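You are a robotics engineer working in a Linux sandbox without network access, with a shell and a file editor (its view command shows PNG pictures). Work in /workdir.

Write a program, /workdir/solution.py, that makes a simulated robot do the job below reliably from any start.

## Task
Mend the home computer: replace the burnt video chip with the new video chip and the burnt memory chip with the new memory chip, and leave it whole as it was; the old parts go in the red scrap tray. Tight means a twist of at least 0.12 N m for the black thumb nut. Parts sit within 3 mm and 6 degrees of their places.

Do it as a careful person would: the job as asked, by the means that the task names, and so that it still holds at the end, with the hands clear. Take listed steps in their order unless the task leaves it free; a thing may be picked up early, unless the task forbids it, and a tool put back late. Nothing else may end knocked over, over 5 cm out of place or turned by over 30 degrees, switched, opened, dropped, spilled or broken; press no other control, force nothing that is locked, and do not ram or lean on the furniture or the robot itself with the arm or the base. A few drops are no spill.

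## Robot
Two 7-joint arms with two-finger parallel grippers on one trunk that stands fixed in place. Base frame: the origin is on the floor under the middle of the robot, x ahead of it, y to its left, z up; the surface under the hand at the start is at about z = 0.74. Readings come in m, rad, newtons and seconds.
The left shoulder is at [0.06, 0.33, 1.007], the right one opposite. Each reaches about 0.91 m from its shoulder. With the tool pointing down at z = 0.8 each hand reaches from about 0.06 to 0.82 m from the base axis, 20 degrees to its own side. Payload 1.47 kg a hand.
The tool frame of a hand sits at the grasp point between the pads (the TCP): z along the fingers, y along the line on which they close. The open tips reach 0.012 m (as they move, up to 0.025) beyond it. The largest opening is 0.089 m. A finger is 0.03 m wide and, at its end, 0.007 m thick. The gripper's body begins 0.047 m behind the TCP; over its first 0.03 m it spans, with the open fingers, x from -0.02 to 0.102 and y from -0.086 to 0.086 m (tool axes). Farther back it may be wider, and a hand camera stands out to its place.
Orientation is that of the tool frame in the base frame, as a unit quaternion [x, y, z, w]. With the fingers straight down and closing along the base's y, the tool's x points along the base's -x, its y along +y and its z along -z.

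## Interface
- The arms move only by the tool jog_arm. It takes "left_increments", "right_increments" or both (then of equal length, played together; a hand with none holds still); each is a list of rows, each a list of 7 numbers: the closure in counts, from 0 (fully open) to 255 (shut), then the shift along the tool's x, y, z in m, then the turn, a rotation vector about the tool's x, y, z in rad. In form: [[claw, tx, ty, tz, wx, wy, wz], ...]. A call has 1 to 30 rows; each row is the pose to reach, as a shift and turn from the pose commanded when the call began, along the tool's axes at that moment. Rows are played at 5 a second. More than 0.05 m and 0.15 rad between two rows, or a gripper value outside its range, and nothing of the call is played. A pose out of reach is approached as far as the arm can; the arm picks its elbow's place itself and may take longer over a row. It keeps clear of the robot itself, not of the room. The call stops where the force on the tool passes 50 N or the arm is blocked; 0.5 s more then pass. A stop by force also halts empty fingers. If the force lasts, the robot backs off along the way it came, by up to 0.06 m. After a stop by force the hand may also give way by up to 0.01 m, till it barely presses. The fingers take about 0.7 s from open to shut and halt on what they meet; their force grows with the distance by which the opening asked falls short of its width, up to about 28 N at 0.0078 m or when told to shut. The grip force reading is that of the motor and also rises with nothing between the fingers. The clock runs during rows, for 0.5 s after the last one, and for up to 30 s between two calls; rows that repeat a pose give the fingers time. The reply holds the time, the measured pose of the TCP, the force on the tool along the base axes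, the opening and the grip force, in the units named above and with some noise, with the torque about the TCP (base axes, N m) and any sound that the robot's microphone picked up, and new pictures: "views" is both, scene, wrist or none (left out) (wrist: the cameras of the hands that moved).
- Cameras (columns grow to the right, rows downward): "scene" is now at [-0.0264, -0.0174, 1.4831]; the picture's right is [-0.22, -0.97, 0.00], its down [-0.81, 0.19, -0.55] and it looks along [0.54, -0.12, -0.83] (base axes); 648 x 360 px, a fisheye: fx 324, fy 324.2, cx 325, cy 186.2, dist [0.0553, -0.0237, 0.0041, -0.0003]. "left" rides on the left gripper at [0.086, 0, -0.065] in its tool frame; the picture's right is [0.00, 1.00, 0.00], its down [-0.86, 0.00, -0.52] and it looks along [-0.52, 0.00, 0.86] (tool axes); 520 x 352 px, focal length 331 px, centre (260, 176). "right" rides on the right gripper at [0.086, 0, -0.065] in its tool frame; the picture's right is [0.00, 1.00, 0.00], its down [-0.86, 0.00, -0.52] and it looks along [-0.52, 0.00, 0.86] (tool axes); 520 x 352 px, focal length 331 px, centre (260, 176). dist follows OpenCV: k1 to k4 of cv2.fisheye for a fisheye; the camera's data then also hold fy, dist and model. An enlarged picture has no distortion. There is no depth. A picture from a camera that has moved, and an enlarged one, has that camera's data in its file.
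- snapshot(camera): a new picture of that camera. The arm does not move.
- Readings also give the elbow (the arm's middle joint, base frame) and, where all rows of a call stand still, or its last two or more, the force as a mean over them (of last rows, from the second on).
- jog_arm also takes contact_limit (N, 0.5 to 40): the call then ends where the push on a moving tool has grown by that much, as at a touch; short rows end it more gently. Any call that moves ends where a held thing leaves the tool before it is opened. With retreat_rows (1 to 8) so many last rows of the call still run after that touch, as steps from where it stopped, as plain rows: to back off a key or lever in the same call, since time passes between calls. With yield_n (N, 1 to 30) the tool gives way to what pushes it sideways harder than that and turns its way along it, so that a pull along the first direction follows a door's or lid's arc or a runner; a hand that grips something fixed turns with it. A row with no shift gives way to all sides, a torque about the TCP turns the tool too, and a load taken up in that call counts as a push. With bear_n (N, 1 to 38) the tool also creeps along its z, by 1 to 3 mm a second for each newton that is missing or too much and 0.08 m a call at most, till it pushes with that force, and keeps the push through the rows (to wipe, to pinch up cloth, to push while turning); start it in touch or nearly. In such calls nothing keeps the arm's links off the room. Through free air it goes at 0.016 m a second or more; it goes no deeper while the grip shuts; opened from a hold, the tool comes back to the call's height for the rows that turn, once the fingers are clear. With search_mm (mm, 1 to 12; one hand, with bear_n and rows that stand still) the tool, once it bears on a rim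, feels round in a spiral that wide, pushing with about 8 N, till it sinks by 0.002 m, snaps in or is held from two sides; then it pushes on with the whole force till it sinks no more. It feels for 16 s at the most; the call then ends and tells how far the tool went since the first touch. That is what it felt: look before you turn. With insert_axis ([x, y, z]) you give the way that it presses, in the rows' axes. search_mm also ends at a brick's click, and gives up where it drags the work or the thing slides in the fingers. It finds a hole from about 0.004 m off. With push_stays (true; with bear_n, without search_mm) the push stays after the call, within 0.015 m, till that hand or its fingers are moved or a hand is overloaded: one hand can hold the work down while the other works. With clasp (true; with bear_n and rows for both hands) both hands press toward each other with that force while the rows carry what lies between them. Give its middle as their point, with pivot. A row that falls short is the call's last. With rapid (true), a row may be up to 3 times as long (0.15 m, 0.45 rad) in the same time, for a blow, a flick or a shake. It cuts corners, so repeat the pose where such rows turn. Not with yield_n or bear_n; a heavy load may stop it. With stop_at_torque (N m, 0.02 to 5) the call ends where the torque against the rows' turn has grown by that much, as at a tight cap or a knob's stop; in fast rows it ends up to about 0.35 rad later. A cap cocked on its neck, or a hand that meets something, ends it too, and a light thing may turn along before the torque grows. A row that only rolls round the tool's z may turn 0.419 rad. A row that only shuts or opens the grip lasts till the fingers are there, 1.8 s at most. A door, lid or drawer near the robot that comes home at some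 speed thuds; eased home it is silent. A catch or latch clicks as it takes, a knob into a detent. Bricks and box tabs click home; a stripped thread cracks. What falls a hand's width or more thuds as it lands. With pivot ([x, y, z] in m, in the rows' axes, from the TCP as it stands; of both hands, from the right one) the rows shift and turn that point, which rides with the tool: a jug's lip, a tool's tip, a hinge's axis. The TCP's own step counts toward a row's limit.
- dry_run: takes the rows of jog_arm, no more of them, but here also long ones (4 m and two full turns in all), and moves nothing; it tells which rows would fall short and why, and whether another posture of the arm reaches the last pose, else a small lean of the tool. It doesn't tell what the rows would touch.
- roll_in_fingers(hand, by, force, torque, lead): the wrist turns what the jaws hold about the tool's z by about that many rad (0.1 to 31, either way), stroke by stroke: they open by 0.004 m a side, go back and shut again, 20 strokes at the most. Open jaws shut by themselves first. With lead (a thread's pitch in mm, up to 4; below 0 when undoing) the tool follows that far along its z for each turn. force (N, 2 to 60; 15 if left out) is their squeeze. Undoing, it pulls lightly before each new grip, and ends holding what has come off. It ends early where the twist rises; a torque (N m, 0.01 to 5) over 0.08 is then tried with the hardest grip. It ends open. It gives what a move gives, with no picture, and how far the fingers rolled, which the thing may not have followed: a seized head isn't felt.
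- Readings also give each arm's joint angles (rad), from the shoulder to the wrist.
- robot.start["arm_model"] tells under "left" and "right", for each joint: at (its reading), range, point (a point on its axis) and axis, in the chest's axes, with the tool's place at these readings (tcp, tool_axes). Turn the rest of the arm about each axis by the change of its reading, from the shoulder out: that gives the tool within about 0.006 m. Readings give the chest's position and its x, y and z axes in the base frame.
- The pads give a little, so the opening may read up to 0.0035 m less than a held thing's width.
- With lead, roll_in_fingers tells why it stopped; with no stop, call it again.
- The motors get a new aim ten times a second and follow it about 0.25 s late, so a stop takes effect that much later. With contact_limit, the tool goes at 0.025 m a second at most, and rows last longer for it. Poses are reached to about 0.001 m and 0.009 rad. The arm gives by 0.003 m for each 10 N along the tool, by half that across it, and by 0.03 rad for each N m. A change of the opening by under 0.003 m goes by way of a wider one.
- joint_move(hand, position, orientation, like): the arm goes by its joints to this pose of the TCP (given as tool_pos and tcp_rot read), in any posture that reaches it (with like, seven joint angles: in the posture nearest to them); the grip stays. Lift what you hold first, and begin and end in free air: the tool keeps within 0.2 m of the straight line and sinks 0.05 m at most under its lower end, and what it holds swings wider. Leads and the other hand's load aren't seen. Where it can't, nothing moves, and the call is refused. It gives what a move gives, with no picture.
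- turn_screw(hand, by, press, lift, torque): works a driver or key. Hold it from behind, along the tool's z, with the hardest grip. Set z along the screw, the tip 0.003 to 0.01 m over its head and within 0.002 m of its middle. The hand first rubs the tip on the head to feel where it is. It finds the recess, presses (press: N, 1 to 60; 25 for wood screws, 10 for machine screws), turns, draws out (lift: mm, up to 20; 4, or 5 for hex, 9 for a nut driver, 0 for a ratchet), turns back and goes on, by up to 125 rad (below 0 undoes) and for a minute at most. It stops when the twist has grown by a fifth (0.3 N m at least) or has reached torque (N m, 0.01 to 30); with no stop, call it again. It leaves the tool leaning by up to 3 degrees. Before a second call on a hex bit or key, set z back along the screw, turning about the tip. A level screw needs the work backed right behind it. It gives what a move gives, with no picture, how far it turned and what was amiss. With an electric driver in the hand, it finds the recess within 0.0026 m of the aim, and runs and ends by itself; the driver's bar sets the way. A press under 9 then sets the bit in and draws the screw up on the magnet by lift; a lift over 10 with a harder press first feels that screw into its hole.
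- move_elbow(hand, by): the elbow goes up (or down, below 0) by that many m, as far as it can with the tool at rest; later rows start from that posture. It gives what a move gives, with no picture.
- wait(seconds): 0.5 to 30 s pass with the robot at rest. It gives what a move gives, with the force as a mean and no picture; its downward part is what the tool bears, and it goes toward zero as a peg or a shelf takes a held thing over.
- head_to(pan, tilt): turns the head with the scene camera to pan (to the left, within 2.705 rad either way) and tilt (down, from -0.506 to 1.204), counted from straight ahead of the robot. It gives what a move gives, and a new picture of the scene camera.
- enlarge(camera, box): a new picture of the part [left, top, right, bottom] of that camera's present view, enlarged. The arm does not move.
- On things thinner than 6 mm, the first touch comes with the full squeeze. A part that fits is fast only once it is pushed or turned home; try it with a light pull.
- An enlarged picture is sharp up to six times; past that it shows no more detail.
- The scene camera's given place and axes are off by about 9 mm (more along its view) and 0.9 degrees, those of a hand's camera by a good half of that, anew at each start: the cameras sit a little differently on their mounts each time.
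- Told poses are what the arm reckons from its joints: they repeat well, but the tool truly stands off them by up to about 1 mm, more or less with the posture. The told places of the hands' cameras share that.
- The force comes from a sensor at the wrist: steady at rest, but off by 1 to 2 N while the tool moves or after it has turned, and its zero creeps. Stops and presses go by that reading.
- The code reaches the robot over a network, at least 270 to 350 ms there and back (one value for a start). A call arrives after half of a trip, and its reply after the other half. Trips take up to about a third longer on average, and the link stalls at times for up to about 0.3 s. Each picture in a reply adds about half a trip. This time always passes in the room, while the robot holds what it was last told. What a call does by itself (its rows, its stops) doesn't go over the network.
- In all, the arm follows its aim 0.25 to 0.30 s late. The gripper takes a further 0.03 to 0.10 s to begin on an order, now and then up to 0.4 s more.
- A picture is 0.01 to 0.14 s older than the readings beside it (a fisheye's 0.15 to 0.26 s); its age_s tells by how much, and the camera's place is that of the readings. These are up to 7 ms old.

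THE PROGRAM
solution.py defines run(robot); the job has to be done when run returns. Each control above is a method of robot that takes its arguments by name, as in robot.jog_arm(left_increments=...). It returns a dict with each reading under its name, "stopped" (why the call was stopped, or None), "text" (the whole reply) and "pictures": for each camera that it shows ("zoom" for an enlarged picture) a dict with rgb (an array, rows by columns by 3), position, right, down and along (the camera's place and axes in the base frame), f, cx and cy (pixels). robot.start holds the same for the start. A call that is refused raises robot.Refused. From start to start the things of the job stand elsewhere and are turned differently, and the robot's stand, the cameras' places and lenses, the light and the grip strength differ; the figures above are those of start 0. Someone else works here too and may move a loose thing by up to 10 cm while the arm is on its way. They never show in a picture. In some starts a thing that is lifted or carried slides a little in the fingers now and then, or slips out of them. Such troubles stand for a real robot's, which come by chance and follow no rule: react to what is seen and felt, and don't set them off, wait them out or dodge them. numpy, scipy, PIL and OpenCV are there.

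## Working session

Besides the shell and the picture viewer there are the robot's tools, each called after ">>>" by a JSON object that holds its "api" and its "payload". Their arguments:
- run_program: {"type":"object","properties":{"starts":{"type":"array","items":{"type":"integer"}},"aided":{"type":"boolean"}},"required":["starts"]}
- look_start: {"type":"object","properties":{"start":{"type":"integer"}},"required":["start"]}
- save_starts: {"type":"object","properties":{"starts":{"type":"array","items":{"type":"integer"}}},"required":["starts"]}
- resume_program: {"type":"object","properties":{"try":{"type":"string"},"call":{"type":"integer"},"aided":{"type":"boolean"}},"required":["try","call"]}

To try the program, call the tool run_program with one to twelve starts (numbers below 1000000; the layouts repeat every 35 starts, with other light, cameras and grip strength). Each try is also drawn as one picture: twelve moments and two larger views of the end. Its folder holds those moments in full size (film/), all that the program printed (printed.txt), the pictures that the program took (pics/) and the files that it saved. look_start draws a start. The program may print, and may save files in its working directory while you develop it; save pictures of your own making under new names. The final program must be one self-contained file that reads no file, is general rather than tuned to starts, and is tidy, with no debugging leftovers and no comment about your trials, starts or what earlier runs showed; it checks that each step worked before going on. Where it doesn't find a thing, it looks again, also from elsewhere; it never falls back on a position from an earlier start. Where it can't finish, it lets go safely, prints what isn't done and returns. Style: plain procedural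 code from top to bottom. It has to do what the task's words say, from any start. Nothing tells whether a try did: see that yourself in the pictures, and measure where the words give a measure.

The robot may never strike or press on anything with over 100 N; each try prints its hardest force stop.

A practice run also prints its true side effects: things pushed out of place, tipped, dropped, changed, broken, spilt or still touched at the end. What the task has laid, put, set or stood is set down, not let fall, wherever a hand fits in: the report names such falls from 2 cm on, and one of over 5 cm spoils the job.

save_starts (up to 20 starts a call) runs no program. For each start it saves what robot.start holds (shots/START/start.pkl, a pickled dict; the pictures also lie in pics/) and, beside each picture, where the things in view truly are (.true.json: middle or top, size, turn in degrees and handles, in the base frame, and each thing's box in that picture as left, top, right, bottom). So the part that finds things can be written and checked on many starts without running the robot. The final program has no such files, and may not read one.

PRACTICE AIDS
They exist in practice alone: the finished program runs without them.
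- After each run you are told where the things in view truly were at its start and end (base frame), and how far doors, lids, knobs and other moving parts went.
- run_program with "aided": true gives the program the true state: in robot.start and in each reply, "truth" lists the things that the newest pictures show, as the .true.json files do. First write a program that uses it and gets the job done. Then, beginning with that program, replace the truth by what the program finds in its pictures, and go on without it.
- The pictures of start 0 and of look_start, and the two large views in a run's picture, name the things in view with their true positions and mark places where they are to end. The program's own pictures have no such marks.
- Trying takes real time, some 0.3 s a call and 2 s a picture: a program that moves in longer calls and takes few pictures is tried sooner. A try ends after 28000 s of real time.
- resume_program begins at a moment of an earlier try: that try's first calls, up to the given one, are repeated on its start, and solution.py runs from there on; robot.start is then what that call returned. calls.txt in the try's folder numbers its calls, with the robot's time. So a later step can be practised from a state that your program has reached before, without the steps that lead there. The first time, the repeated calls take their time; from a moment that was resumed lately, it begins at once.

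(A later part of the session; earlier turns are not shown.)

```bash
cd /workdir && ls && wc -l src/*.py && cat build.sh && cat src/a_models.py
```

```text
alltruth.py
bench.py
build.sh
dev_tail.py
dv.py
ed.py
lg.sh
lib0.py
mont.py
mv.sh
pics
rect.py
runs
shots
solution.py
src
start0
t1.py
t2.py
t3.py
t4.py
t5.py
tab.py
tmp
x_deep.py
x_drop.py
x_dry.py
x_tumble.py
  281 src/a_models.py
  270 src/b_robot.py
  381 src/c_vision.py
  322 src/d_finding.py
  479 src/e_handling.py
 1733 total
#!/bin/bash
# build.sh [final | extra dev file]
cd /workdir
cat src/*.py > tmp/core.py
if [ "$1" = final ]; then cp tmp/core.py solution.py; else cat tmp/core.py dev_tail.py $1 > solution.py; fi
python3 -c "import ast;ast.parse(open('solution.py').read())" && wc -l solution.py
"""Mend the home computer: swap its burnt video and memory chips and close it again.

Poses are 4 x 4 matrices. A part's frame lies in the middle of its foot, with x along
its long side and z up. The computer's frame lies on the bench, under the middle of
its shield. Shapes are written in mm; everything else is in m, rad and N.
"""
import itertools

import cv2
import numpy as np
from scipy.spatial.transform import Rotation

MM = 0.001
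DEG = np.pi / 180
UP = np.array([0.0, 0.0, 1.0])


# ---------------------------------------------------------------- geometry

def first(entry):
    return entry[0]


def frame(place=(0, 0, 0), turn=(0, 0, 0)):
    """A pose from a position and a rotation vector."""
    pose = np.eye(4)
    pose[:3, :3] = cv2.Rodrigues(np.array(turn, float))[0]
    pose[:3, 3] = place
    return pose


def turn_of(pose):
    return Rotation.from_matrix(pose[:3, :3]).as_rotvec()


def between(pose, other):
    """The other pose, seen from pose."""
    return np.linalg.inv(pose) @ other


def placed(pose, points):
    return np.asarray(points) @ pose[:3, :3].T + pose[:3, 3]


def moved(pose, shift=(0, 0, 0), turn=(0, 0, 0)):
    """The pose shifted along, and turned in place about, the base axes."""
    result = frame(turn=turn) @ pose
    result[:3, 3] = pose[:3, 3] + shift
    return result


def at_height(pose, z):
    return moved(pose, UP * (z - pose[2, 3]))


def yaw_of(pose):
    return np.arctan2(pose[1, 0], pose[0, 0])


def tilt_of(pose):
    return np.arccos(np.clip(pose[2, 2], -1, 1))


def levelled(pose, limit=6 * DEG):
    """The pose set upright if it nearly is so."""
    return frame(pose[:3, 3], UP * yaw_of(pose)) if tilt_of(pose) < limit else pose


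def apart(pose, other):
    """The level distance between two poses."""
    return np.linalg.norm(pose[:2, 3] - other[:2, 3])


def wrapped(angle):
    return (angle + np.pi) % (2 * np.pi) - np.pi


def pointing(place, yaw, lean=(0, 0, 0)):
    """A tool pose with the fingers down and the camera toward yaw, then leaned over."""
    return frame(place, lean) @ frame(turn=UP * yaw) @ frame(turn=(np.pi, 0, 0))


def yaw_and_lean(pose):
    """The yaw and the lean from which pointing() makes this tool pose."""
    axis = np.array([pose[1, 2], -pose[0, 2], 0])
    lean = axis * np.arccos(np.clip(-pose[2, 2], -1, 1)) / (np.linalg.norm(axis) + 1e-12)
    return yaw_of(frame(turn=-lean) @ pose), lean


def leaned(place, yaw, roll, lean):
    """A tool pose rolled toward one finger, then leaned about the line on which they close."""
    return pointing(place, yaw) @ frame(turn=(roll, 0, 0)) @ frame(turn=(0, lean, 0))


def swung(pose, pivot, angle):
    """The pose turned about the upright line through pivot."""
    return frame(pivot, UP * angle) @ frame(-pivot) @ pose


def angle_between(pose, other):
    return np.arccos(np.clip(((pose[:3, :3] * other[:3, :3]).sum() - 1) / 2, -1, 1))


def close_to(pose, other, distance, angle):
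    return np.linalg.norm((pose - other)[:3, 3]) < distance and angle_between(pose, other) < angle


def box(x0, x1, y0, y1, z0, z1):
    return np.array(list(itertools.product((x0, x1), (y0, y1), {z0, z1}))) * MM


def disc(x, y, radius, z0, z1):
    angles = np.arange(24) * np.pi / 12
    return np.array([(x + radius * np.cos(a), y + radius * np.sin(a), z)
                     for a in angles for z in {z0, z1}]) * MM


def lattice(corners, spacing):
    """Points that fill the box round the corners."""
    sides = [np.linspace(low, high, int(np.ceil((high - low) / spacing)) + 1)
             for low, high in zip(corners.min(axis=0), corners.max(axis=0))]
    return np.stack(np.meshgrid(*sides), axis=-1).reshape(-1, 3)


# ---------------------------------------------------------------- the things of the job
# A shape is (corners of a convex solid, colour, tint). The tint is the mix of red, green
# and blue in which its outline stands out; without one the outline is not measured.
# Shapes are listed from the bottom up.

BACKGROUND, BLACK, WHITE, TIN = (110, 110, 110), (42, 42, 43), (205, 205, 200), (160, 160, 158)
YELLOW, SKY, LIME, PINK = (150, 128, 36), (72, 122, 162), (85, 150, 90), (190, 115, 140)
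GREEN, BLUE, RED, BROWN = (30, 85, 50), (52, 82, 135), (122, 36, 32), (78, 54, 36)
LIGHT, DARK, ANY_TINT = (0.3, 0.5, 0.2), (-0.3, -0.5, -0.2), (0.0, 0.0, 0.0)
REDDER, BLUER, UNBLUE = (1.0, -1.0, 0.0), (0.0, -1.0, 1.0), (0.0, 0.0, -1.0)
STUDS = {"far left nut": (-62, 48), "far right nut": (62, 48), "near nut": (62, -48)}
VIDEO_SOCKET, MEMORY_SOCKET = (-4, 36), (-6, -35)
OTHER_CHIPS = ((114, -38, 36, PINK), (114, -2, 36, LIME), (-4, 1, 51, WHITE))  # x, y, length, label
SHIELD_TOP, TRAY_FLOOR = 43, 4
PROPPED = [(0, 0, 0), (0, 24, 0), (0, -24, 0), (29, 0, 0), (-29, 0, 0)]
TUMBLES = PROPPED + [(angle, 0, 0) for angle in (180, 90, -90)]
THINGS = {}


def shifted(shapes, x, y, z):
    return [(points + np.array([x, y, z]) * MM, colour, tint) for points, colour, tint in shapes]


def corners_of(shapes):
    return np.vstack([points for points, _, _ in shapes])


def span_of(shapes):
    return np.linalg.norm(np.ptp(corners_of(shapes), axis=0))


def middle_of(shapes, pose):
    return placed(pose, (corners_of(shapes).min(axis=0) + corners_of(shapes).max(axis=0)) / 2)


def chip_shapes(length, colour, burnt=False):
    half = length / 2
    shapes = [(box(0.5 - half, half - 0.5, -8, 8, 0, 5), None, None),
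              (box(-half, half, -7, 7, 4, 9), BLACK, None),
              (box(-0.29 * length, 0.395 * length, -5.1, 5.1, 9, 9), colour, LIGHT),
              (disc(3.6 - half, 0, 2.95, 9, 9), WHITE, LIGHT)]
    if burnt:
        for size, shade in ((7, BROWN), (5, (48, 41, 36))):
            blotch = disc(0, 0, size, 9, 9) * [length / 28, 1, 1]
            shapes.append((blotch + [0.08 * length * MM, 0, 0], shade, None))
    return shapes


def shield_shapes():
    shapes = [(box(-74, 74, -60, 60, 0, 31), None, None)]
    shapes += [(box(-52, 50, y - 16, y + 16, 31, 31), TIN, None) for y in (-28, 28)]
    for x, y in itertools.product(range(-44, 41, 7), (-28, 28)):
        shapes.append((box(x, x + 2.5, y - 10, y + 10, 31, 31), (80, 80, 78), DARK))
    shapes += [(disc(x, y, 3.5, 31, 31), (80, 80, 78), DARK) for x, y in STUDS.values()]
    return shapes + [(box(-20, 20, -2, 2, 31, 49), None, None)]


def nut_shapes():
    side, face, bore = (28, 28, 29), (40, 39, 42), (6, 6, 6)
    return [(disc(0, 0, 2.75, 0, 0), bore, DARK), (disc(0, 0, 6.4, 0, 0), face, ANY_TINT),
            (disc(0, 0, 6.4, 0, 5), side, ANY_TINT), (disc(0, 0, 10, 5, 5), face, ANY_TINT),
            (disc(0, 0, 10, 5, 16), side, ANY_TINT), (disc(0, 0, 10, 16, 16), face, ANY_TINT),
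            (disc(0, 0, 2.75, 16, 16), bore, DARK)]


def sink_shapes():
    fins = [(box(-19, 19, y - 0.95, y + 0.95, 18, 18), (125, 48, 38), (1.0, -0.5, 0.0))
            for y in range(-10, 11, 5)]
    skirts = [(box(-19, 19, y - 1.2, y + 1.2, 0, 4), (125, 48, 38), None) for y in (-9.8, 9.8)]
    return skirts + [(box(-19, 19, -11, 11, 4, 7), (125, 48, 38), None),
                     (box(-19, 19, -11, 11, 7, 18), (58, 20, 16), None)] + fins


def clock_shapes():
    return [(box(-38, 38, -10, 10, 0, 5), None, None),
            (box(-45, 45, -15, 15, 5, 6.6), BLUE, BLUER),
            (box(-37.5, -30.5, -10, 10, 6.6, 9.4), BLACK, UNBLUE),
            (box(-26.5, -19.5, -10, 10, 6.6, 9.4), BLACK, UNBLUE),
            (disc(30, 0, 6, 9.6, 9.6), (170, 170, 175), (1.0, 0.0, 0.0)),
            (box(-10, 14, -12, 12, 6.6, 15), BLACK, UNBLUE)]


def tray_shapes():
    rim = np.vstack([disc(x, y, 8, 22, 22) for x in (-53.8, 53.8) for y in (-36.3, 36.3)])
    return [(np.vstack([rim, rim * [1, 1, 0]]), RED, REDDER),
            (box(-57, 57, -39, 39, TRAY_FLOOR, TRAY_FLOOR), RED, None)]


def computer_shapes():
    shapes = [(box(-88, 158, -82, 82, 0, 18), (160, 170, 155), None),
              (box(-78, 148, -76, 76, 12, 12), GREEN, None),
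              (box(112, 144, 26, 68, 12, 30), TIN, None)]
    for (x, y), half in ((VIDEO_SOCKET, 27.5), (MEMORY_SOCKET, 20)):
        shapes.append((box(x - half, x + half, y - 9.7, y + 9.7, 12, 14.8), BLACK, None))
    shapes += [(box(x - 2.5, x + 2.5, -46, -24, 12, 26), BLACK, None) for x in (-44, 32)]
    for x, y, length, colour in OTHER_CHIPS:
        shapes += shifted(chip_shapes(length, colour), x, y, 13)
    return shapes + [(disc(x, y, 4, 12, 55), (80, 85, 30), None) for x, y in STUDS.values()]


def shut_computer_shapes():
    nuts = [shape for x, y in STUDS.values() for shape in shifted(nut_shapes(), x, y, SHIELD_TOP)]
    return computer_shapes() + shifted(shield_shapes(), 0, 0, 12) + nuts


def add_thing(name, shapes):
    """Enter a thing; its pose is None till it is seen, and is sure once it is measured.

    tilts are the ways in which it may lie, rivals the things that it may be mistaken
    for, and enough is the quality of a fit at which it counts as recognised.
    """
    points = corners_of(shapes) / MM
    (x0, y0, _), (x1, y1, top) = points.min(axis=0), points.max(axis=0)
    THINGS[name] = {"shapes": shapes, "bounds": box(x0, x1, y0, y1, 0, top), "top": top * MM,
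                    "radius": np.linalg.norm(points[:, :2], axis=1).max() * MM,
                    "tilts": (), "rivals": (), "enough": 0.63, "pose": None, "sure": False}


def add_part(name, shapes, hold, tips, seat, entry):
    """Enter a part of the computer.

    hold is the box that the fingers take, with their tips that many mm above the foot.
    seat is its place in the computer; entry is how far above that it starts to go in.
    """
    add_thing(name, shapes)
    THINGS[name].update(hold=box(*hold), tips=tips * MM, seat=frame(np.array(seat) * MM),
                        entry=entry * MM, seated=False)


def list_things():
    THINGS.clear()
    add_thing("computer", computer_shapes())
    add_thing("scrap tray", tray_shapes())
    add_thing("chip pad", [(box(-35.5, 35.5, -37.5, 37.5, 0, 8), PINK, REDDER)])
    for name, stud in STUDS.items():
        add_part(name, nut_shapes(), (-10, 10, -10, 10, 0, 16), 3, (*stud, SHIELD_TOP), 11.6)
        THINGS[name].update(tilts=[(angle, 0, 0) for angle in (0, 180, 90, 56)], enough=0.55)
    add_part("shield", shield_shapes(), (-20, 20, -2, 2, 31, 49), 34.5, (0, 0, 12), 13)
    add_part("heat sink", sink_shapes(), (-19, 19, -11, 11, 0, 18), 7, (*VIDEO_SOCKET, 18), 4.8)
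    add_part("clock board", clock_shapes(), (-10, 14, -12, 12, 6.6, 15), 8, (*MEMORY_SOCKET, 21), 4.8)
    THINGS["shield"]["tilts"] = [(0, 0, 0), (15, 0, 0), (-15, 0, 0), (0, 15, 0), (0, -15, 0)]
    THINGS["heat sink"]["tilts"] = TUMBLES + [(0, 90, 0)]
    THINGS["clock board"]["tilts"] = TUMBLES
    for kind, length, colour, socket in (("video", 51, YELLOW, VIDEO_SOCKET),
                                         ("memory", 36, SKY, MEMORY_SOCKET)):
        for state in ("burnt", "new"):
            add_part(f"{state} {kind} chip", chip_shapes(length, colour, state == "burnt"),
                     (-length / 2, length / 2, -8, 8, 0, 9), 3.2, (*socket, 13), 4.5)
            rivals = [chip_shapes(length, other) for other in (WHITE, LIME, PINK)]
            rivals.append(chip_shapes(length, colour, state != "burnt"))
            THINGS[f"{state} {kind} chip"].update(tilts=PROPPED, rivals=rivals)


def seat_of(name):
    return THINGS["computer"]["pose"] @ THINGS[name]["seat"]
```

```bash
cd /workdir && cat src/b_robot.py
```

```text
# ---------------------------------------------------------------- the robot and the room round it

SIDE = {"left": 1, "right": -1}
BENCH_Z = 0.74
ARM_LENGTH, WRIST_BACK, WRIST_ASIDE, WRIST_RANGE = 0.645, 0.247, 0.076, 2.8
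REST_POSTURE = (0.1, 0.5, -0.6, 1.6, 0.3, 1.1, -2.2)  # elbow up and a little out
FULL_OPENING, FINGER_HALF_WIDTH = 0.0889, 0.015
CAMERA_MOUNT, PALM = (0.086, 0, -0.065), box(-25, 115, -65, 65, -47, -47)
WORK_DEPTH, WORK_RADIUS, TRUNK_CLEARANCE = 0.26, 0.45, 0.3
CLUTTER_HEIGHT = 0.09
MAP_MIDDLE, MAP_REACH, MAP_CELL = np.array([0.6, 0, BENCH_Z]), 0.7, 2 * MM

READING = {}   # the newest readings
SOUNDS = []    # what the microphone has picked up
SHOULDER = {}  # per hand
AIM = {}       # per hand: the commanded pose
OPENING = {}   # per hand: the commanded opening
BIAS = {}      # per camera or hand: the shift that makes their told places agree
HELD = {}      # hand, name, width and grip (the pose in the tool frame) of the part being carried
BENCH = {}     # maps: "bare" where nothing lies, "heights" of whatever unknown things may stand there


class Setback(Exception):
    """A step went wrong, but may be tried again."""


def note(reply):
    READING.update(reply)
    SOUNDS.extend(line for line in reply["text"].splitlines() if line.startswith("heard"))
    return reply


def tool_of(hand):
    """The measured pose of the tool."""
    turn = Rotation.from_quat(READING[hand + "_tcp_rot"]).as_rotvec()
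    return frame(READING[hand + "_tool_pos"] + BIAS[hand], turn)


def wrist_of(hand):
    """The angle of the last joint, counted so that it grows with the tool's yaw."""
    return SIDE[hand] * READING[hand + "_joint angles"][6]


def usual_yaw(hand):
    """The yaw that has the hand's camera on its inner side."""
    return -SIDE[hand] * np.pi / 2


def bearing(hand, pose):
    return np.arctan2(pose[1, 3] - SHOULDER[hand][1], pose[0, 3] - SHOULDER[hand][0])


def tip_reach(opening):
    """How far the fingertips stand out beyond the TCP."""
    return np.sqrt(0.055 ** 2 - (opening / 2 - 0.009) ** 2) - 0.030


def finger_blocks(opening):
    tip, half = tip_reach(opening) / MM, opening / 2 / MM
    return [box(-wide, wide, side * half, side * (half + thick), -47, tip - back)
            for side in (-1, 1) for wide, thick, back in ((15, 7, 0), (15, 13, 17), (16, 22, 42))]


def hand_points(opening):
    blocks = finger_blocks(opening) + [box(-20, 102, -86, 86, -55, -47), box(-45, 115, -50, 50, -85, -77)]
    return np.vstack([lattice(block, 8 * MM) for block in blocks])


def spare_reach(hand, pose):
    """How much farther the arm could stretch with the tool in this pose."""
    way = pose[:3, 3] - WRIST_BACK * pose[:3, 2] - SHOULDER[hand]
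    along = way @ pose[:3, 2]
    return ARM_LENGTH - np.hypot(np.sqrt(way @ way - along ** 2) - WRIST_ASIDE, along)


def in_reach(hand, pose):
    """The pose, leaned about the fingertips by as little as the arm needs to get there."""
    tips = placed(pose, UP * tip_reach(0))
    axis = np.array([np.sin(bearing(hand, pose)), -np.cos(bearing(hand, pose)), 0])
    step = frame(tips, axis * 0.5 * DEG) @ frame(-tips)
    while spare_reach(hand, pose) < 0 and pose[2, 2] < -0.4:
        pose = step @ pose
    return pose


def in_work_space(points):
    """Whether the points stay in front of the instruction sheet, which leans behind the computer."""
    offsets = np.atleast_2d(points) - THINGS["computer"]["pose"][:3, 3]
    return (offsets[:, 0] - 0.7 * offsets[:, 2] < WORK_DEPTH).all()


def strain(hand, pose):
    """How awkward a pose is for the arm; infinite where it should not go."""
    (yaw, lean), way = yaw_and_lean(pose), bearing(hand, pose)
    twist, spare = abs(wrapped(yaw - way - 0.15 * SIDE[hand])), spare_reach(hand, pose)
    inward = max(-pose[:2, 2] @ (np.cos(way), np.sin(way)), 0)
    cramped = max(spare - 0.3, TRUNK_CLEARANCE - placed(pose, -UP * WRIST_BACK)[0], 0)
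    if twist > 2.7 or inward > 0.5 or cramped > 0.1 or spare < 0 or not in_work_space(placed(pose, PALM)):
        return np.inf
    return np.linalg.norm(lean) + inward + 8 * cramped + 0.05 * twist ** 2 + 0.1 * at_rest(hand)


def rest_pose(hand):
    return pointing((0.56, 0.58 * SIDE[hand], 0.97), usual_yaw(hand))


def at_rest(hand):
    return apart(AIM[hand], rest_pose(hand)) < 0.02


def hand_for(pose):
    """The hand that is best placed to work at this pose."""
    if HELD:
        return HELD["hand"]
    return max(SIDE, key=lambda hand: min(spare_reach(hand, pointing(pose[:3, 3], 0)), 0.02)
               - 0.03 * at_rest(hand) + 0.01 * SIDE[hand] * pose[1, 3])


def cells(points):
    """The columns and rows of the maps at which these points lie."""
    last = 2 * round(MAP_REACH / MAP_CELL)
    return np.clip(np.round((points[:, :2] - MAP_MIDDLE[:2]) / MAP_CELL) + last // 2, 0, last).astype(np.int32)


def height_map(margin, without=None):
    """How high the things on the bench stand, each grown sideways by margin."""
    heights = BENCH["heights"]
    for name, thing in THINGS.items():
        if thing["pose"] is not None and name not in (without, HELD.get("name")):
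            layer = np.zeros_like(heights)
            for points, _, _ in thing["shapes"]:
                corners = placed(thing["pose"], points)
                cv2.fillConvexPoly(layer, cv2.convexHull(cells(corners)), corners[:, 2].max())
            heights = np.maximum(heights, layer)
    size = 2 * round(margin / MAP_CELL) + 1
    return cv2.dilate(heights, cv2.getStructuringElement(cv2.MORPH_ELLIPSE, (size, size)))


def clearance(heights, pose, points):
    """How far the points, fixed to this pose, could sink before they touch anything."""
    points = placed(pose, points)
    columns, rows = cells(points).T
    return (points[:, 2] - heights[rows, columns]).min()


def ground_at(place, without):
    """The height of the surface on which a thing would come to lie at that place."""
    columns, rows = cells(place + lattice(box(-10, 10, -10, 10, 0, 0), 4 * MM)).T
    return np.median(height_map(0, without)[rows, columns])


# ---------------------------------------------------------------- moving

def jog(robot, hand, rows, **options):
    """Play rows of (opening, shift, turn) and keep track of the commanded pose."""
    before = tool_of(hand)
    table = [[round(255 * max(1 - opening / FULL_OPENING, 0)), *map(float, shift), *map(float, turn)]
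             for opening, shift, turn in rows]
    reply = note(robot.jog_arm(**{hand + "_increments": table}, **options))
    OPENING[hand], shift, turn = rows[-1]
    straight = np.linalg.norm(turn) < DEG and np.linalg.norm(shift) > 2 * MM
    if straight and "row's line" in reply["text"]:
        way = AIM[hand][:3, :3] @ shift / np.linalg.norm(shift)
        AIM[hand] = moved(AIM[hand], way * (way @ (tool_of(hand) - AIM[hand])[:3, 3]))
    elif reply["stopped"] or "out of reach" in reply["text"]:
        AIM[hand] = tool_of(hand)
    else:
        AIM[hand] = AIM[hand] @ frame(shift, turn)
        AIM[hand] = frame(AIM[hand][:3, 3], turn_of(AIM[hand]))
    if HELD.get("hand") == hand:
        check_hold(robot, reply, before)
    return reply


def check_hold(robot, reply, before):
    """Notice a part that has slipped out since the tool was at before, and keep in mind where."""
    hand, name = HELD["hand"], HELD["name"]
    if "left the tool" in reply["text"]:
        note(robot.wait(seconds=1.0))
    if READING[hand + "_opening"] < 0.35 * HELD["width"]:
        last = moved(before, (tool_of(hand) - before)[:3, 3] / 2) @ HELD["grip"]
        fallen = at_height(levelled(last, np.inf), ground_at(last[:3, 3], name))
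        THINGS[name].update(pose=fallen, sure=False, seated=False)
        HELD.clear()
        set_opening(robot, hand, READING[hand + "_opening"] + 5 * MM)
        raise Setback(f"the {name} slipped out of the fingers")


def set_opening(robot, hand, opening):
    jog(robot, hand, [(opening, (0, 0, 0), (0, 0, 0))])


def path(hand, goal, stride):
    """Poses on the straight way to goal, turning the way that the last joint allows."""
    start = AIM[hand]
    (yaw, lean), (goal_yaw, goal_lean) = yaw_and_lean(start), yaw_and_lean(goal)
    turn = wrapped(goal_yaw - yaw)
    wrist = wrist_of(hand) + turn - bearing(hand, goal) + bearing(hand, start)
    turn += wrapped(wrist) - wrist
    shift, tip = goal[:3, 3] - start[:3, 3], goal_lean - lean
    count = int(max(np.linalg.norm(shift) / stride, (abs(turn) + np.linalg.norm(tip)) / 0.145)) + 1
    return [pointing(start[:3, 3] + share * shift, yaw + share * turn, lean + share * tip)
            for share in np.arange(1, count + 1) / count]


def glide(robot, hand, goal, opening=None, **options):
    """Move straight to goal. Tells whether a touch, asked for by contact_limit, ended it."""
    opening = OPENING[hand] if opening is None else opening
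    for _ in range(5):
        steps = [between(AIM[hand], pose) for pose in path(hand, goal, 0.025 if HELD else 0.045)]
        reply = jog(robot, hand, [(opening, step[:3, 3], turn_of(step)) for step in steps[:20]], **options)
        if reply["stopped"] and "left the tool" not in reply["text"]:
            if options:
                return True
            raise Setback(f"the {hand} arm was stopped: {reply['stopped']}")
        if len(steps) <= 20 and not reply["stopped"] and close_to(tool_of(hand), goal, 0.01, 5 * DEG):
            return False
    raise Setback(f"the {hand} arm did not get to its goal")


def settle(robot, hand, goal):
    """Take out what is left of the error after a move to goal."""
    tips = UP * tip_reach(0)
    for _ in range(3):
        now = tool_of(hand)
        if np.linalg.norm(placed(now, tips) - placed(goal, tips)) < 0.4 * MM and angle_between(now, goal) < 0.4 * DEG:
            break
        AIM[hand] = now
        glide(robot, hand, goal)
    AIM[hand] = goal


def travel(robot, hand, goal, opening=None):
    """Go up, across and down to goal, clear of all known things and of the other hand."""
    for side in SIDE if apart(goal, rest_pose(hand)) > 0.02 else ():
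        if side != hand or (not HELD and abs(READING[hand + "_joint angles"][0] - REST_POSTURE[0]) > 2.0):
            rest(robot, side)
    points = hand_points(READING[hand + "_opening"])
    if opening is not None:
        points = np.vstack([points, hand_points(opening)])
    if HELD.get("hand") == hand:
        points = np.vstack([points, placed(HELD["grip"], lattice(THINGS[HELD["name"]]["bounds"], 8 * MM))])
    tallest_loose = THINGS["scrap tray" if THINGS["shield"]["seated"] else "shield"]["top"]
    heights = np.maximum(height_map(12 * MM), BENCH_Z + tallest_loose - 6 * MM)
    start, goal = AIM[hand], in_reach(hand, goal)
    level = 12 * MM + max(pose[2, 3] - clearance(heights, pose, points)
                          for pose in [start] + path(hand, goal, 0.01))
    if level > start[2, 3] + 2 * MM:
        glide(robot, hand, in_reach(hand, at_height(start, level)))
    if level > goal[2, 3] + 2 * MM:
        glide(robot, hand, in_reach(hand, at_height(goal, level)), opening)
    glide(robot, hand, goal, opening)


def rest(robot, hand):
    """Take a hand out of the way, and its arm back into the posture that it works best in."""
    goal = rest_pose(hand)
    if not at_rest(hand):
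        travel(robot, hand, goal)
    if abs(np.subtract(READING[hand + "_joint angles"], REST_POSTURE)).max() > 1.0:
        note(robot.joint_move(hand=hand, position=list(goal[:3, 3] - BIAS[hand]), like=list(REST_POSTURE),
                              orientation=list(Rotation.from_matrix(goal[:3, :3]).as_quat())))
        AIM[hand] = tool_of(hand)


def feel_down(robot, hand, depth, force):
    """Lower the tool by depth at the most; tells whether it met that force."""
    return glide(robot, hand, moved(AIM[hand], -UP * depth), contact_limit=force)
```

```bash
cd /workdir && cat src/c_vision.py
```

```text
# ---------------------------------------------------------------- seeing

LENS = {}        # per camera: its shift, its turn and its focal error
FIRST_VIEW = {}  # per hand: the picture of the start
LENS_DOUBT = (0.005, 0.005, 0.005, 0.01, 0.01, 0.01, 0.01)
# How far a pose may be off: along and about the thing's own axes.
FREE = (0.01, 0.01, 0.01, 0.3, 0.3, 0.1)
FLAT = (0.01, 0.01, 1e-5, 1e-5, 1e-5, 0.1)
GRIPPED = (0.0005, 0.0003, 0.003, 0.003, 0.03, 0.003)
SLID_DOWN = (1e-5, 0.0003, 0.003, 0.003, 0.003, 0.003)
TONE_MIX = np.array([[0.33, 0.34, 0.33], [0.9, -0.9, 0.0], [0.35, 0.35, -0.7]], np.float32).T
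RIM_WEIGHT = 0.1
BEYOND_DOUBT = 0.83  # the quality of a fit that ends a search


def view_from(picture, camera):
    """A picture made ready for measuring; a hand's picture knows where its fingers are."""
    told = np.eye(4)
    told[:3] = np.column_stack([picture[key] for key in ("right", "down", "along", "position")])
    view = {"camera": camera, "told": moved(told, BIAS[camera]), "f": picture["f"],
            "centre": np.array([picture["cx"], picture["cy"]]) - 0.5,
            "rgb": cv2.GaussianBlur(picture["rgb"].astype(np.float32), (0, 0), 0.7),
            "clear": np.ones(picture["rgb"].shape[:2], np.uint8)}
    if camera in SIDE:
        view["tool"] = tool_of(camera)
        view["told"][:3, 3] = placed(view["tool"], CAMERA_MOUNT)
        for block in finger_blocks(READING[camera + "_opening"]):
            hull = cv2.convexHull(project(view, placed(view["tool"], block)).astype(np.int32))
            cv2.fillConvexPoly(view["clear"], hull, 0)
    return view


def eye_of(view, lens=None):
    """The camera's pose, corrected by lens: its shift, its turn and its focal error."""
    lens = LENS[view["camera"]] if lens is None else lens
    return view["told"] @ frame(lens[:3], lens[3:6])


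def project(view, points, lens=None):
    lens = LENS[view["camera"]] if lens is None else lens
    eye = eye_of(view, lens)
    local = (points - eye[:3, 3]) @ eye[:3, :3]
    depth = np.maximum(local[..., 2:], 0.005)
    return view["centre"] + view["f"] * (1 + lens[6]) * local[..., :2] / depth


def sample(image, pixels, smooth=True):
    """The image's values at an array (rows by columns by 2) of pixels; 0 outside it."""
    return cv2.remap(image, pixels.astype(np.float32), None,
                     cv2.INTER_LINEAR if smooth else cv2.INTER_NEAREST)


def pixels_per_metre(view, pose):
    return view["f"] / np.linalg.norm(pose[:3, 3] - view["told"][:3, 3])


def far_to_near(view, shapes, pose):
    """The shapes in the order in which they cover one another.

    Seen from the side or from below, a thing is known by the outline of its solid bodies.
    """
    eye = between(pose, eye_of(view))[:3, 3] - UP * shapes[-1][0][:, 2].max()
    if eye[2] < 0.3 * np.linalg.norm(eye):
        shapes = [(points, colour, ANY_TINT if np.ptp(points[:, 2]) else tint)
                  for points, colour, tint in shapes if colour]
    return shapes if eye[2] > 0 else shapes[::-1]


def paint(outlines, size):
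    """An image holding, per pixel, the number (from 1) of the topmost outline."""
    image = np.zeros(size, np.uint8)
    for number, corners in enumerate(outlines, 1):
        hull = cv2.convexHull(np.round(np.clip(corners, -9000, 9000) * 16).astype(np.int32))
        cv2.fillConvexPoly(image, hull, number, shift=4)
    return image


def tones(rgb):
    """Brightness and two colour differences, on a scale on which light and shade only add."""
    return np.log(np.asarray(rgb, np.float32) + 25) @ TONE_MIX


def map_points(reach, cell):
    """The points of a square map, counted from its middle."""
    steps = np.arange(-round(reach / cell), round(reach / cell) + 1) * cell
    return np.dstack([*np.meshgrid(steps, steps), np.zeros((len(steps),) * 2)])


def from_above(view, plane, reach, cell):
    """The picture redrawn as a map of the x-y plane of a frame, and where it is valid."""
    pixels = project(view, placed(plane, map_points(reach, cell)))
    blur = max(0.4 * cell * pixels_per_metre(view, plane), 0.3)
    ground = sample(cv2.GaussianBlur(view["rgb"], (0, 0), blur), pixels)
    inner = cv2.erode(view["clear"], np.ones((3, 3)), borderValue=0)
    valid = sample(inner, pixels, smooth=False) > 0
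    ground[~valid] = np.median(ground[valid], axis=0) if valid.any() else BACKGROUND
    return tones(ground), valid


def cast(view, points, plane):
    """Where the points appear on the map of that plane."""
    inward = np.linalg.inv(plane)
    eye = placed(inward, eye_of(view)[:3, 3])
    rays = placed(inward, points) - eye
    return eye[:2] - rays[:, :2] * eye[2] / rays[:, 2:]


def template(view, shapes, pose, middle, cell):
    """How the thing would look on the map round middle, and how much each tone there counts.

    Of the rim round the thing only the brightness counts, for it may lie on any colour.
    """
    shapes = far_to_near(view, shapes, pose)
    outlines = [cast(view, placed(pose, points), frame(middle)) / cell for points, _, _ in shapes]
    half = np.minimum(np.abs(np.vstack(outlines)).max(axis=0).astype(int) + 3, 150)
    size = 2 * half + 1
    numbers = paint([3 * (corners + half) + 1 for corners in outlines], 3 * size[::-1])
    colours = np.array([(*(colour or BACKGROUND), colour is not None)
                        for colour in [None] + [shape[1] for shape in shapes]], np.float32)
    image = cv2.resize(colours[numbers], tuple(size), interpolation=cv2.INTER_AREA)
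    cover = image[..., 3] ** 2
    rim = RIM_WEIGHT * cv2.dilate(cover, np.ones((5, 5)))
    return tones(cv2.GaussianBlur(image[..., :3], (0, 0), 0.6)), np.dstack([np.maximum(cover, rim), cover, cover])


def correlation(ground, image, weights):
    """How well a weighted template agrees with every place of a map, from -1 to 1."""
    area = weights[..., 0].sum()
    image[..., 0] -= (weights * image)[..., 0].sum() / area
    fit = sum(cv2.filter2D(ground[..., c], -1, (weights * image)[..., c]) for c in range(3))
    energy = (cv2.filter2D(ground[..., 0] ** 2, -1, weights[..., 0])
              - cv2.filter2D(ground[..., 0], -1, weights[..., 0]) ** 2 / area
              + cv2.filter2D((ground[..., 1:] ** 2).sum(axis=2), -1, weights[..., 1]))
    return 2 * fit / (energy + (weights * image ** 2).sum())


def match(view, shapes, pose, reach, turns, fineness=1, count=1):
    """The best level shifts (within reach) and turns of pose, as (score, pose), best first."""
    span, middle = span_of(shapes), middle_of(shapes, pose)
    cell = min(span / 24, 2 * MM) / fineness
    ground, _ = from_above(view, frame(middle), reach + 0.7 * span, cell)
    poses = [swung(pose, middle, turn) for turn in turns]
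    scores = np.array([correlation(ground, *template(view, shapes, p, middle, cell)) for p in poses])
    shifts = map_points(reach + 0.7 * span, cell)
    best = np.where(abs(shifts).max(axis=2) <= reach, scores.max(axis=0), -1)
    found = []
    while len(found) < count and best.max() > -1:
        row, column = np.unravel_index(best.argmax(), best.shape)
        shift = shifts[row, column]
        found.append((best[row, column], moved(poses[scores[:, row, column].argmax()], shift)))
        best[np.linalg.norm(shifts - shift, axis=2) < 0.4 * span] = -1
    return found


def spot(view, shapes, pose, reach, sweep, count):
    """Match coarsely, then finely round each of the best places; sweep is the widest turn."""
    turns = np.arange(-sweep, min(sweep + DEG, np.pi - DEG), (15 if span_of(shapes) < 0.17 else 5) * DEG)
    fine = np.unique(np.arange(-3, 4) * min(sweep, 2.5 * DEG))
    return [match(view, shapes, rough, 4 * MM, fine, 2)[0]
            for _, rough in match(view, shapes, pose, reach, turns, 1, count)]


def trace(view, shapes, pose, reach):
    """Look for the thing's visible edges within reach of where pose puts them.

    Gives points of the thing, their outward directions in the picture, the pixels at
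    which an edge was found and how strong it was.
    """
    shapes = far_to_near(view, shapes, pose)
    outlines = [project(view, placed(pose, points)) for points, _, _ in shapes]
    numbers = paint(outlines, view["clear"].shape)
    rows = [np.zeros((1, 9))]
    for number, ((points, _, tint), corners) in enumerate(zip(shapes, outlines), 1):
        ring = cv2.convexHull(corners.astype(np.float32), returnPoints=False)[:, 0]
        if tint is None or len(ring) < 3:
            continue
        ring = np.append(ring, ring[0])
        sides = np.diff(corners[ring], axis=0)
        lengths = np.linalg.norm(sides, axis=1) + 1e-9
        ends = np.append(0, np.cumsum(lengths))
        along = np.arange(1.0, ends[-1], max(2.5, ends[-1] / 150))
        side = np.searchsorted(ends, along) - 1
        spots = np.column_stack([np.interp(along, ends, points[ring, c]) for c in range(3)])
        outward = sides[side, ::-1] * [1, -1] / lengths[side, None]
        rows.append(np.column_stack([spots, outward, np.tile([*tint, number], (len(along), 1))]))
    rows = np.vstack(rows)
    pixels = project(view, placed(pose, rows[:, :3]))
    around = pixels[:, None] + rows[:, None, 3:5] * np.array([-2, 0, 2])[:, None]
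    seen = ((sample(numbers, around, smooth=False).max(axis=1) <= rows[:, 8]) & (rows[:, 8] > 0)
            & sample(cv2.erode(view["clear"], np.ones((5, 5)), borderValue=0), around, False).all(axis=1))
    steps = np.arange(-1, 1.01, 0.05) * max(reach * pixels_per_metre(view, pose), 2.5)
    line = pixels[:, None] + rows[:, None, 3:5] * steps[:, None]
    line = np.clip(line, 1, np.array(numbers.shape[::-1]) - 2)
    nudge = 0.75 * rows[:, None, 3:5]
    drop = sample(view["rgb"], line - nudge) - sample(view["rgb"], line + nudge)
    drop = np.where(rows[:, 5:8].any(axis=1)[:, None], np.maximum((drop * rows[:, None, 5:8]).sum(axis=2), 0),
                    np.linalg.norm(drop @ TONE_MIX, axis=2))
    peak = (drop * (1 - 0.5 * (steps / steps[-1]) ** 2)).argmax(axis=1)
    strength = drop[np.arange(len(drop)), peak]
    near = np.maximum(drop - 0.5 * strength[:, None], 0) * (abs(steps - steps[peak, None]) < 2.5)
    offset = (near @ steps) / (near.sum(axis=1) + 1e-9)
    edges = pixels + rows[:, 3:5] * offset[:, None]
    return {"view": view, "points": rows[seen, :3], "outward": rows[seen, 3:5],
            "edges": edges[seen], "strength": strength[seen]}


def misfit(marks, pose, lens=None):
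    """How many pixels each traced edge lies off the thing at pose."""
    pixels = project(marks["view"], placed(pose, marks["points"]), lens)
    return ((pixels - marks["edges"]) * marks["outward"]).sum(axis=1)


def solve(traces, pose, prior, doubt, camera=None, slack=1.0):
    """The pose that fits the traced edges, given how far it may be from the prior.

    doubt holds that for the shifts along and turns about the thing's own axes. With a
    camera, its lens correction is fitted as well. slack is the pixel scale of outliers.
    """
    change = between(prior, pose)
    values, scale = np.append(change[:3, 3], turn_of(change)), np.array(doubt)
    if camera:
        values, scale = np.append(values, LENS[camera]), np.append(scale, LENS_DOUBT)

    def errors(v):
        trial = prior @ frame(v[:3], v[3:6])
        return np.concatenate([misfit(marks, trial, v[6:] if camera else None) for marks in traces])

    trust = np.concatenate([np.clip((marks["strength"] - 2) / 10, 0, 1)
                            * min(1, 100 / (len(marks["strength"]) + 1)) for marks in traces])
    for _ in range(4):
        now = errors(values)
        slope = np.column_stack([errors(values + 1e-4 * step) - now for step in np.diag(scale)]) * 1e4
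        weighted = slope.T * trust / (1 + (now / slack) ** 2)
        step = np.linalg.solve(weighted @ slope + np.eye(len(scale)), weighted @ now + values / scale)
        values = values - step * scale
    if camera:
        LENS[camera] = values[6:]
    return prior @ frame(values[:3], values[3:6])


def refine(views, shapes, prior, doubt, camera=None, reaches=(3, 2, 1.5, 1, 0.7)):
    """Draw a nearly right pose onto the edges in the views."""
    pose = prior
    for reach in reaches:
        traces = [trace(view, shapes, pose, reach * MM) for view in views]
        slack = max(0.6, 0.3 * reach * MM * pixels_per_metre(views[0], pose))
        pose = solve(traces, pose, prior, doubt, camera, slack)
    return pose


def support(view, shapes, pose):
    """The share of the thing's edges that the picture bears out."""
    marks = trace(view, shapes, pose, 1.2 * MM)
    close = abs(misfit(marks, pose)) < max(1.0, 0.4 * MM * pixels_per_metre(view, pose))
    return (close & (marks["strength"] > 5)).sum() / max(len(close), 15)


def likeness(view, shapes, pose):
    """How well the thing's colours at pose agree with the picture, from -1 to 1.

    Brightness is taken relative to its neighbourhood, so that glare and shadows matter little.
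    """
    middle = middle_of(shapes, pose)
    cell = max(span_of(shapes) / 150, 0.7 * MM)
    drawn, weights = template(view, shapes, pose, middle, cell)
    half = np.array(drawn.shape[:2]) // 2
    window = tuple(slice(half.max() - side, half.max() + side + 1) for side in half)
    shown, valid = (layer[window] for layer in from_above(view, frame(middle), half.max() * cell, cell))
    weights = weights * valid[..., None]
    for image in (drawn, shown):
        level = cv2.blur(weights[..., 0] * image[..., 0], (31, 31))
        image[..., 0] -= level / (cv2.blur(weights[..., 0], (31, 31)) + 1e-6)
    power = (weights * drawn ** 2).sum() * (weights * shown ** 2).sum()
    return (weights * drawn * shown).sum() / np.sqrt(power + 1e-6)


def quality(view, shapes, pose):
    """How surely the picture shows the thing at pose, from 0 to 1; glare may spoil its colours."""
    return np.cbrt(support(view, shapes, pose) ** 2 * max(likeness(view, shapes, pose), 0.4))


def sight(view, shapes, guesses, reach, sweep):
    """The thing's pose in one view, within reach of a guess and turned by sweep at the most.

    The guesses are tried for as long as nothing fits well. Slots and fins repeat and
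    two ends may look alike, so those near misses of the best fit are tried too.
    """
    def judged(pose):
        pose = refine([view], shapes, pose, FREE)
        return quality(view, shapes, pose), pose

    score, best = judged(guesses[0])
    for guess in guesses:
        for _, pose in spot(view, shapes, guess, reach, sweep, 2) if score < BEYOND_DOUBT else ():
            score, best = max((score, best), judged(pose), key=first)
    misses = [frame(np.array(shift) * MM) for shift in ((-7, 0, 0), (7, 0, 0), (0, -5, 0), (0, 5, 0))]
    misses.append(frame(turn=UP * np.pi))
    while True:
        rival, pose = max((judged(best @ miss) for miss in misses[:4 + (sweep > 30 * DEG)]), key=first)
        if rival < score + 0.02:
            return best
        score, best = rival, pose


def combine(views, shapes, poses, prior, doubt, camera=None):
    """One pose that fits several views, each of which has shown the thing at its own pose."""
    traces = [trace(view, shapes, pose, 1.5 * MM) for view, pose in zip(views, poses)]
    pose = solve(traces, prior, prior, doubt, camera, slack=20)
    return refine(views, shapes, pose, doubt, camera, (2, 1.5, 1, 0.7, 0.7))


# ---------------------------------------------------------------- seeing a chip that hides its label
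# An overturned chip is known by the even beat of its two rows of pins and by the black
# body between them.

PIN_CELL = 2.54 * MM / 5


def pin_maps(view, plane, reach):
    """Maps of the evidence for pins in a row along the plane's x, and for a black body."""
    ground, valid = from_above(view, plane, reach, PIN_CELL)
    light, hue = ground[..., 0], ground[..., 1:]
    ripple = light - cv2.blur(light, (5, 1))
    phase = np.arange(len(ground), dtype=np.float32) * 2 * np.pi / 5
    power, *waves = (cv2.blur(ripple * other, (20, 1)) for other in (ripple, np.cos(phase), np.sin(phase)))
    beat = 2 * (waves[0] ** 2 + waves[1] ** 2) / (power + 0.02 ** 2)
    black = valid * np.exp(-25 * (hue ** 2).sum(axis=2) - 16 * np.maximum(light - 4.4, 0) ** 2)
    return beat - 0.3, 0.4 * (black - beat - 0.65)


def match_pins(views, shapes, poses, reach):
    """(score, pose): the best of these poses, which share their long axis, shifted within reach."""
    half = corners_of(shapes)[:, 0].max() / MM
    plane = (frame(middle_of(shapes, poses[0]), UP * yaw_of(poses[0]))
             @ frame(turn=(0, -np.arcsin(poses[0][2, 0]), 0)))
    size = (np.array([half + 8, 13]) * MM / PIN_CELL).astype(int)
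    shifts = map_points(reach + size[0] * PIN_CELL, PIN_CELL)
    scores = np.array([np.where(abs(shifts).max(axis=2) > reach, -np.inf, 0)] * len(poses))
    for view in views:
        layers = pin_maps(view, plane, reach + size[0] * PIN_CELL)
        for score, pose in zip(scores, poses):
            near = np.sign(between(pose, eye_of(view))[1, 3])
            solids = [box(0.6 - half, half - 0.6, 7 * side, 7.9 * side, 0, 6.5) for side in (-near, near)]
            solids.insert(1, box(-half, half, -7, 7, 4, 9))
            outlines = [cast(view, placed(pose, solid), plane) / PIN_CELL + size for solid in solids]
            numbers = paint([3 * corners + 1 for corners in outlines], 6 * size[::-1] + 3)
            for layer, mask in zip(layers, (numbers % 2, numbers == 2)):
                score += cv2.filter2D(layer, -1, cv2.blur(np.float32(mask), (3, 3))[1::3, 1::3])
    best, row, column = np.unravel_index(scores.argmax(), scores.shape)
    return scores.max() / (40 * half * len(views)), moved(poses[best], plane[:3, :3] @ shifts[row, column])


def overturned(shapes, middle, yaw):
    return [frame(middle, UP * yaw) @ frame(turn=(roll, 0, 0)) @ frame(-middle_of(shapes, frame()))
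            for roll in np.arange(90, 271, 30) * DEG]


def spot_pins(view, shapes, middle, reach):
    """For each direction, the (score, pose) of the best overturned chip within reach of middle."""
    return [match_pins([view], shapes, overturned(shapes, middle, yaw), reach)
            for yaw in np.arange(0, 180, 6) * DEG]


def combine_pins(views, shapes, pose):
    """(score, pose): the fit to all views of an overturned chip that the first one shows at pose."""
    middle = middle_of(shapes, pose)
    ray = middle - eye_of(views[0])[:3, 3]
    ray /= np.linalg.norm(ray)
    best = max((match_pins(views, shapes, overturned(shapes, middle + ray * depth, yaw_of(pose)), 4 * MM)
                for depth in np.arange(-30, 31, 2) * MM), key=first)
    ways = [(ray * MM, 0 * ray), (0 * ray, 1.5 * DEG * ray), (0 * ray, 8 * DEG * pose[:3, 0]),
            (0 * ray, 3 * DEG * np.cross(ray, pose[:3, 0]))]
    for step, (shift, turn) in itertools.product((2, -2) * 3 + (1, -1) * 3 + (0.5, -0.5) * 2, ways):
        middle = middle_of(shapes, best[1])
        trial = frame(middle + step * shift, step * turn) @ frame(-middle) @ best[1]
        best = max(best, match_pins(views, shapes, [trial], 2 * MM), key=first)
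    return best
```

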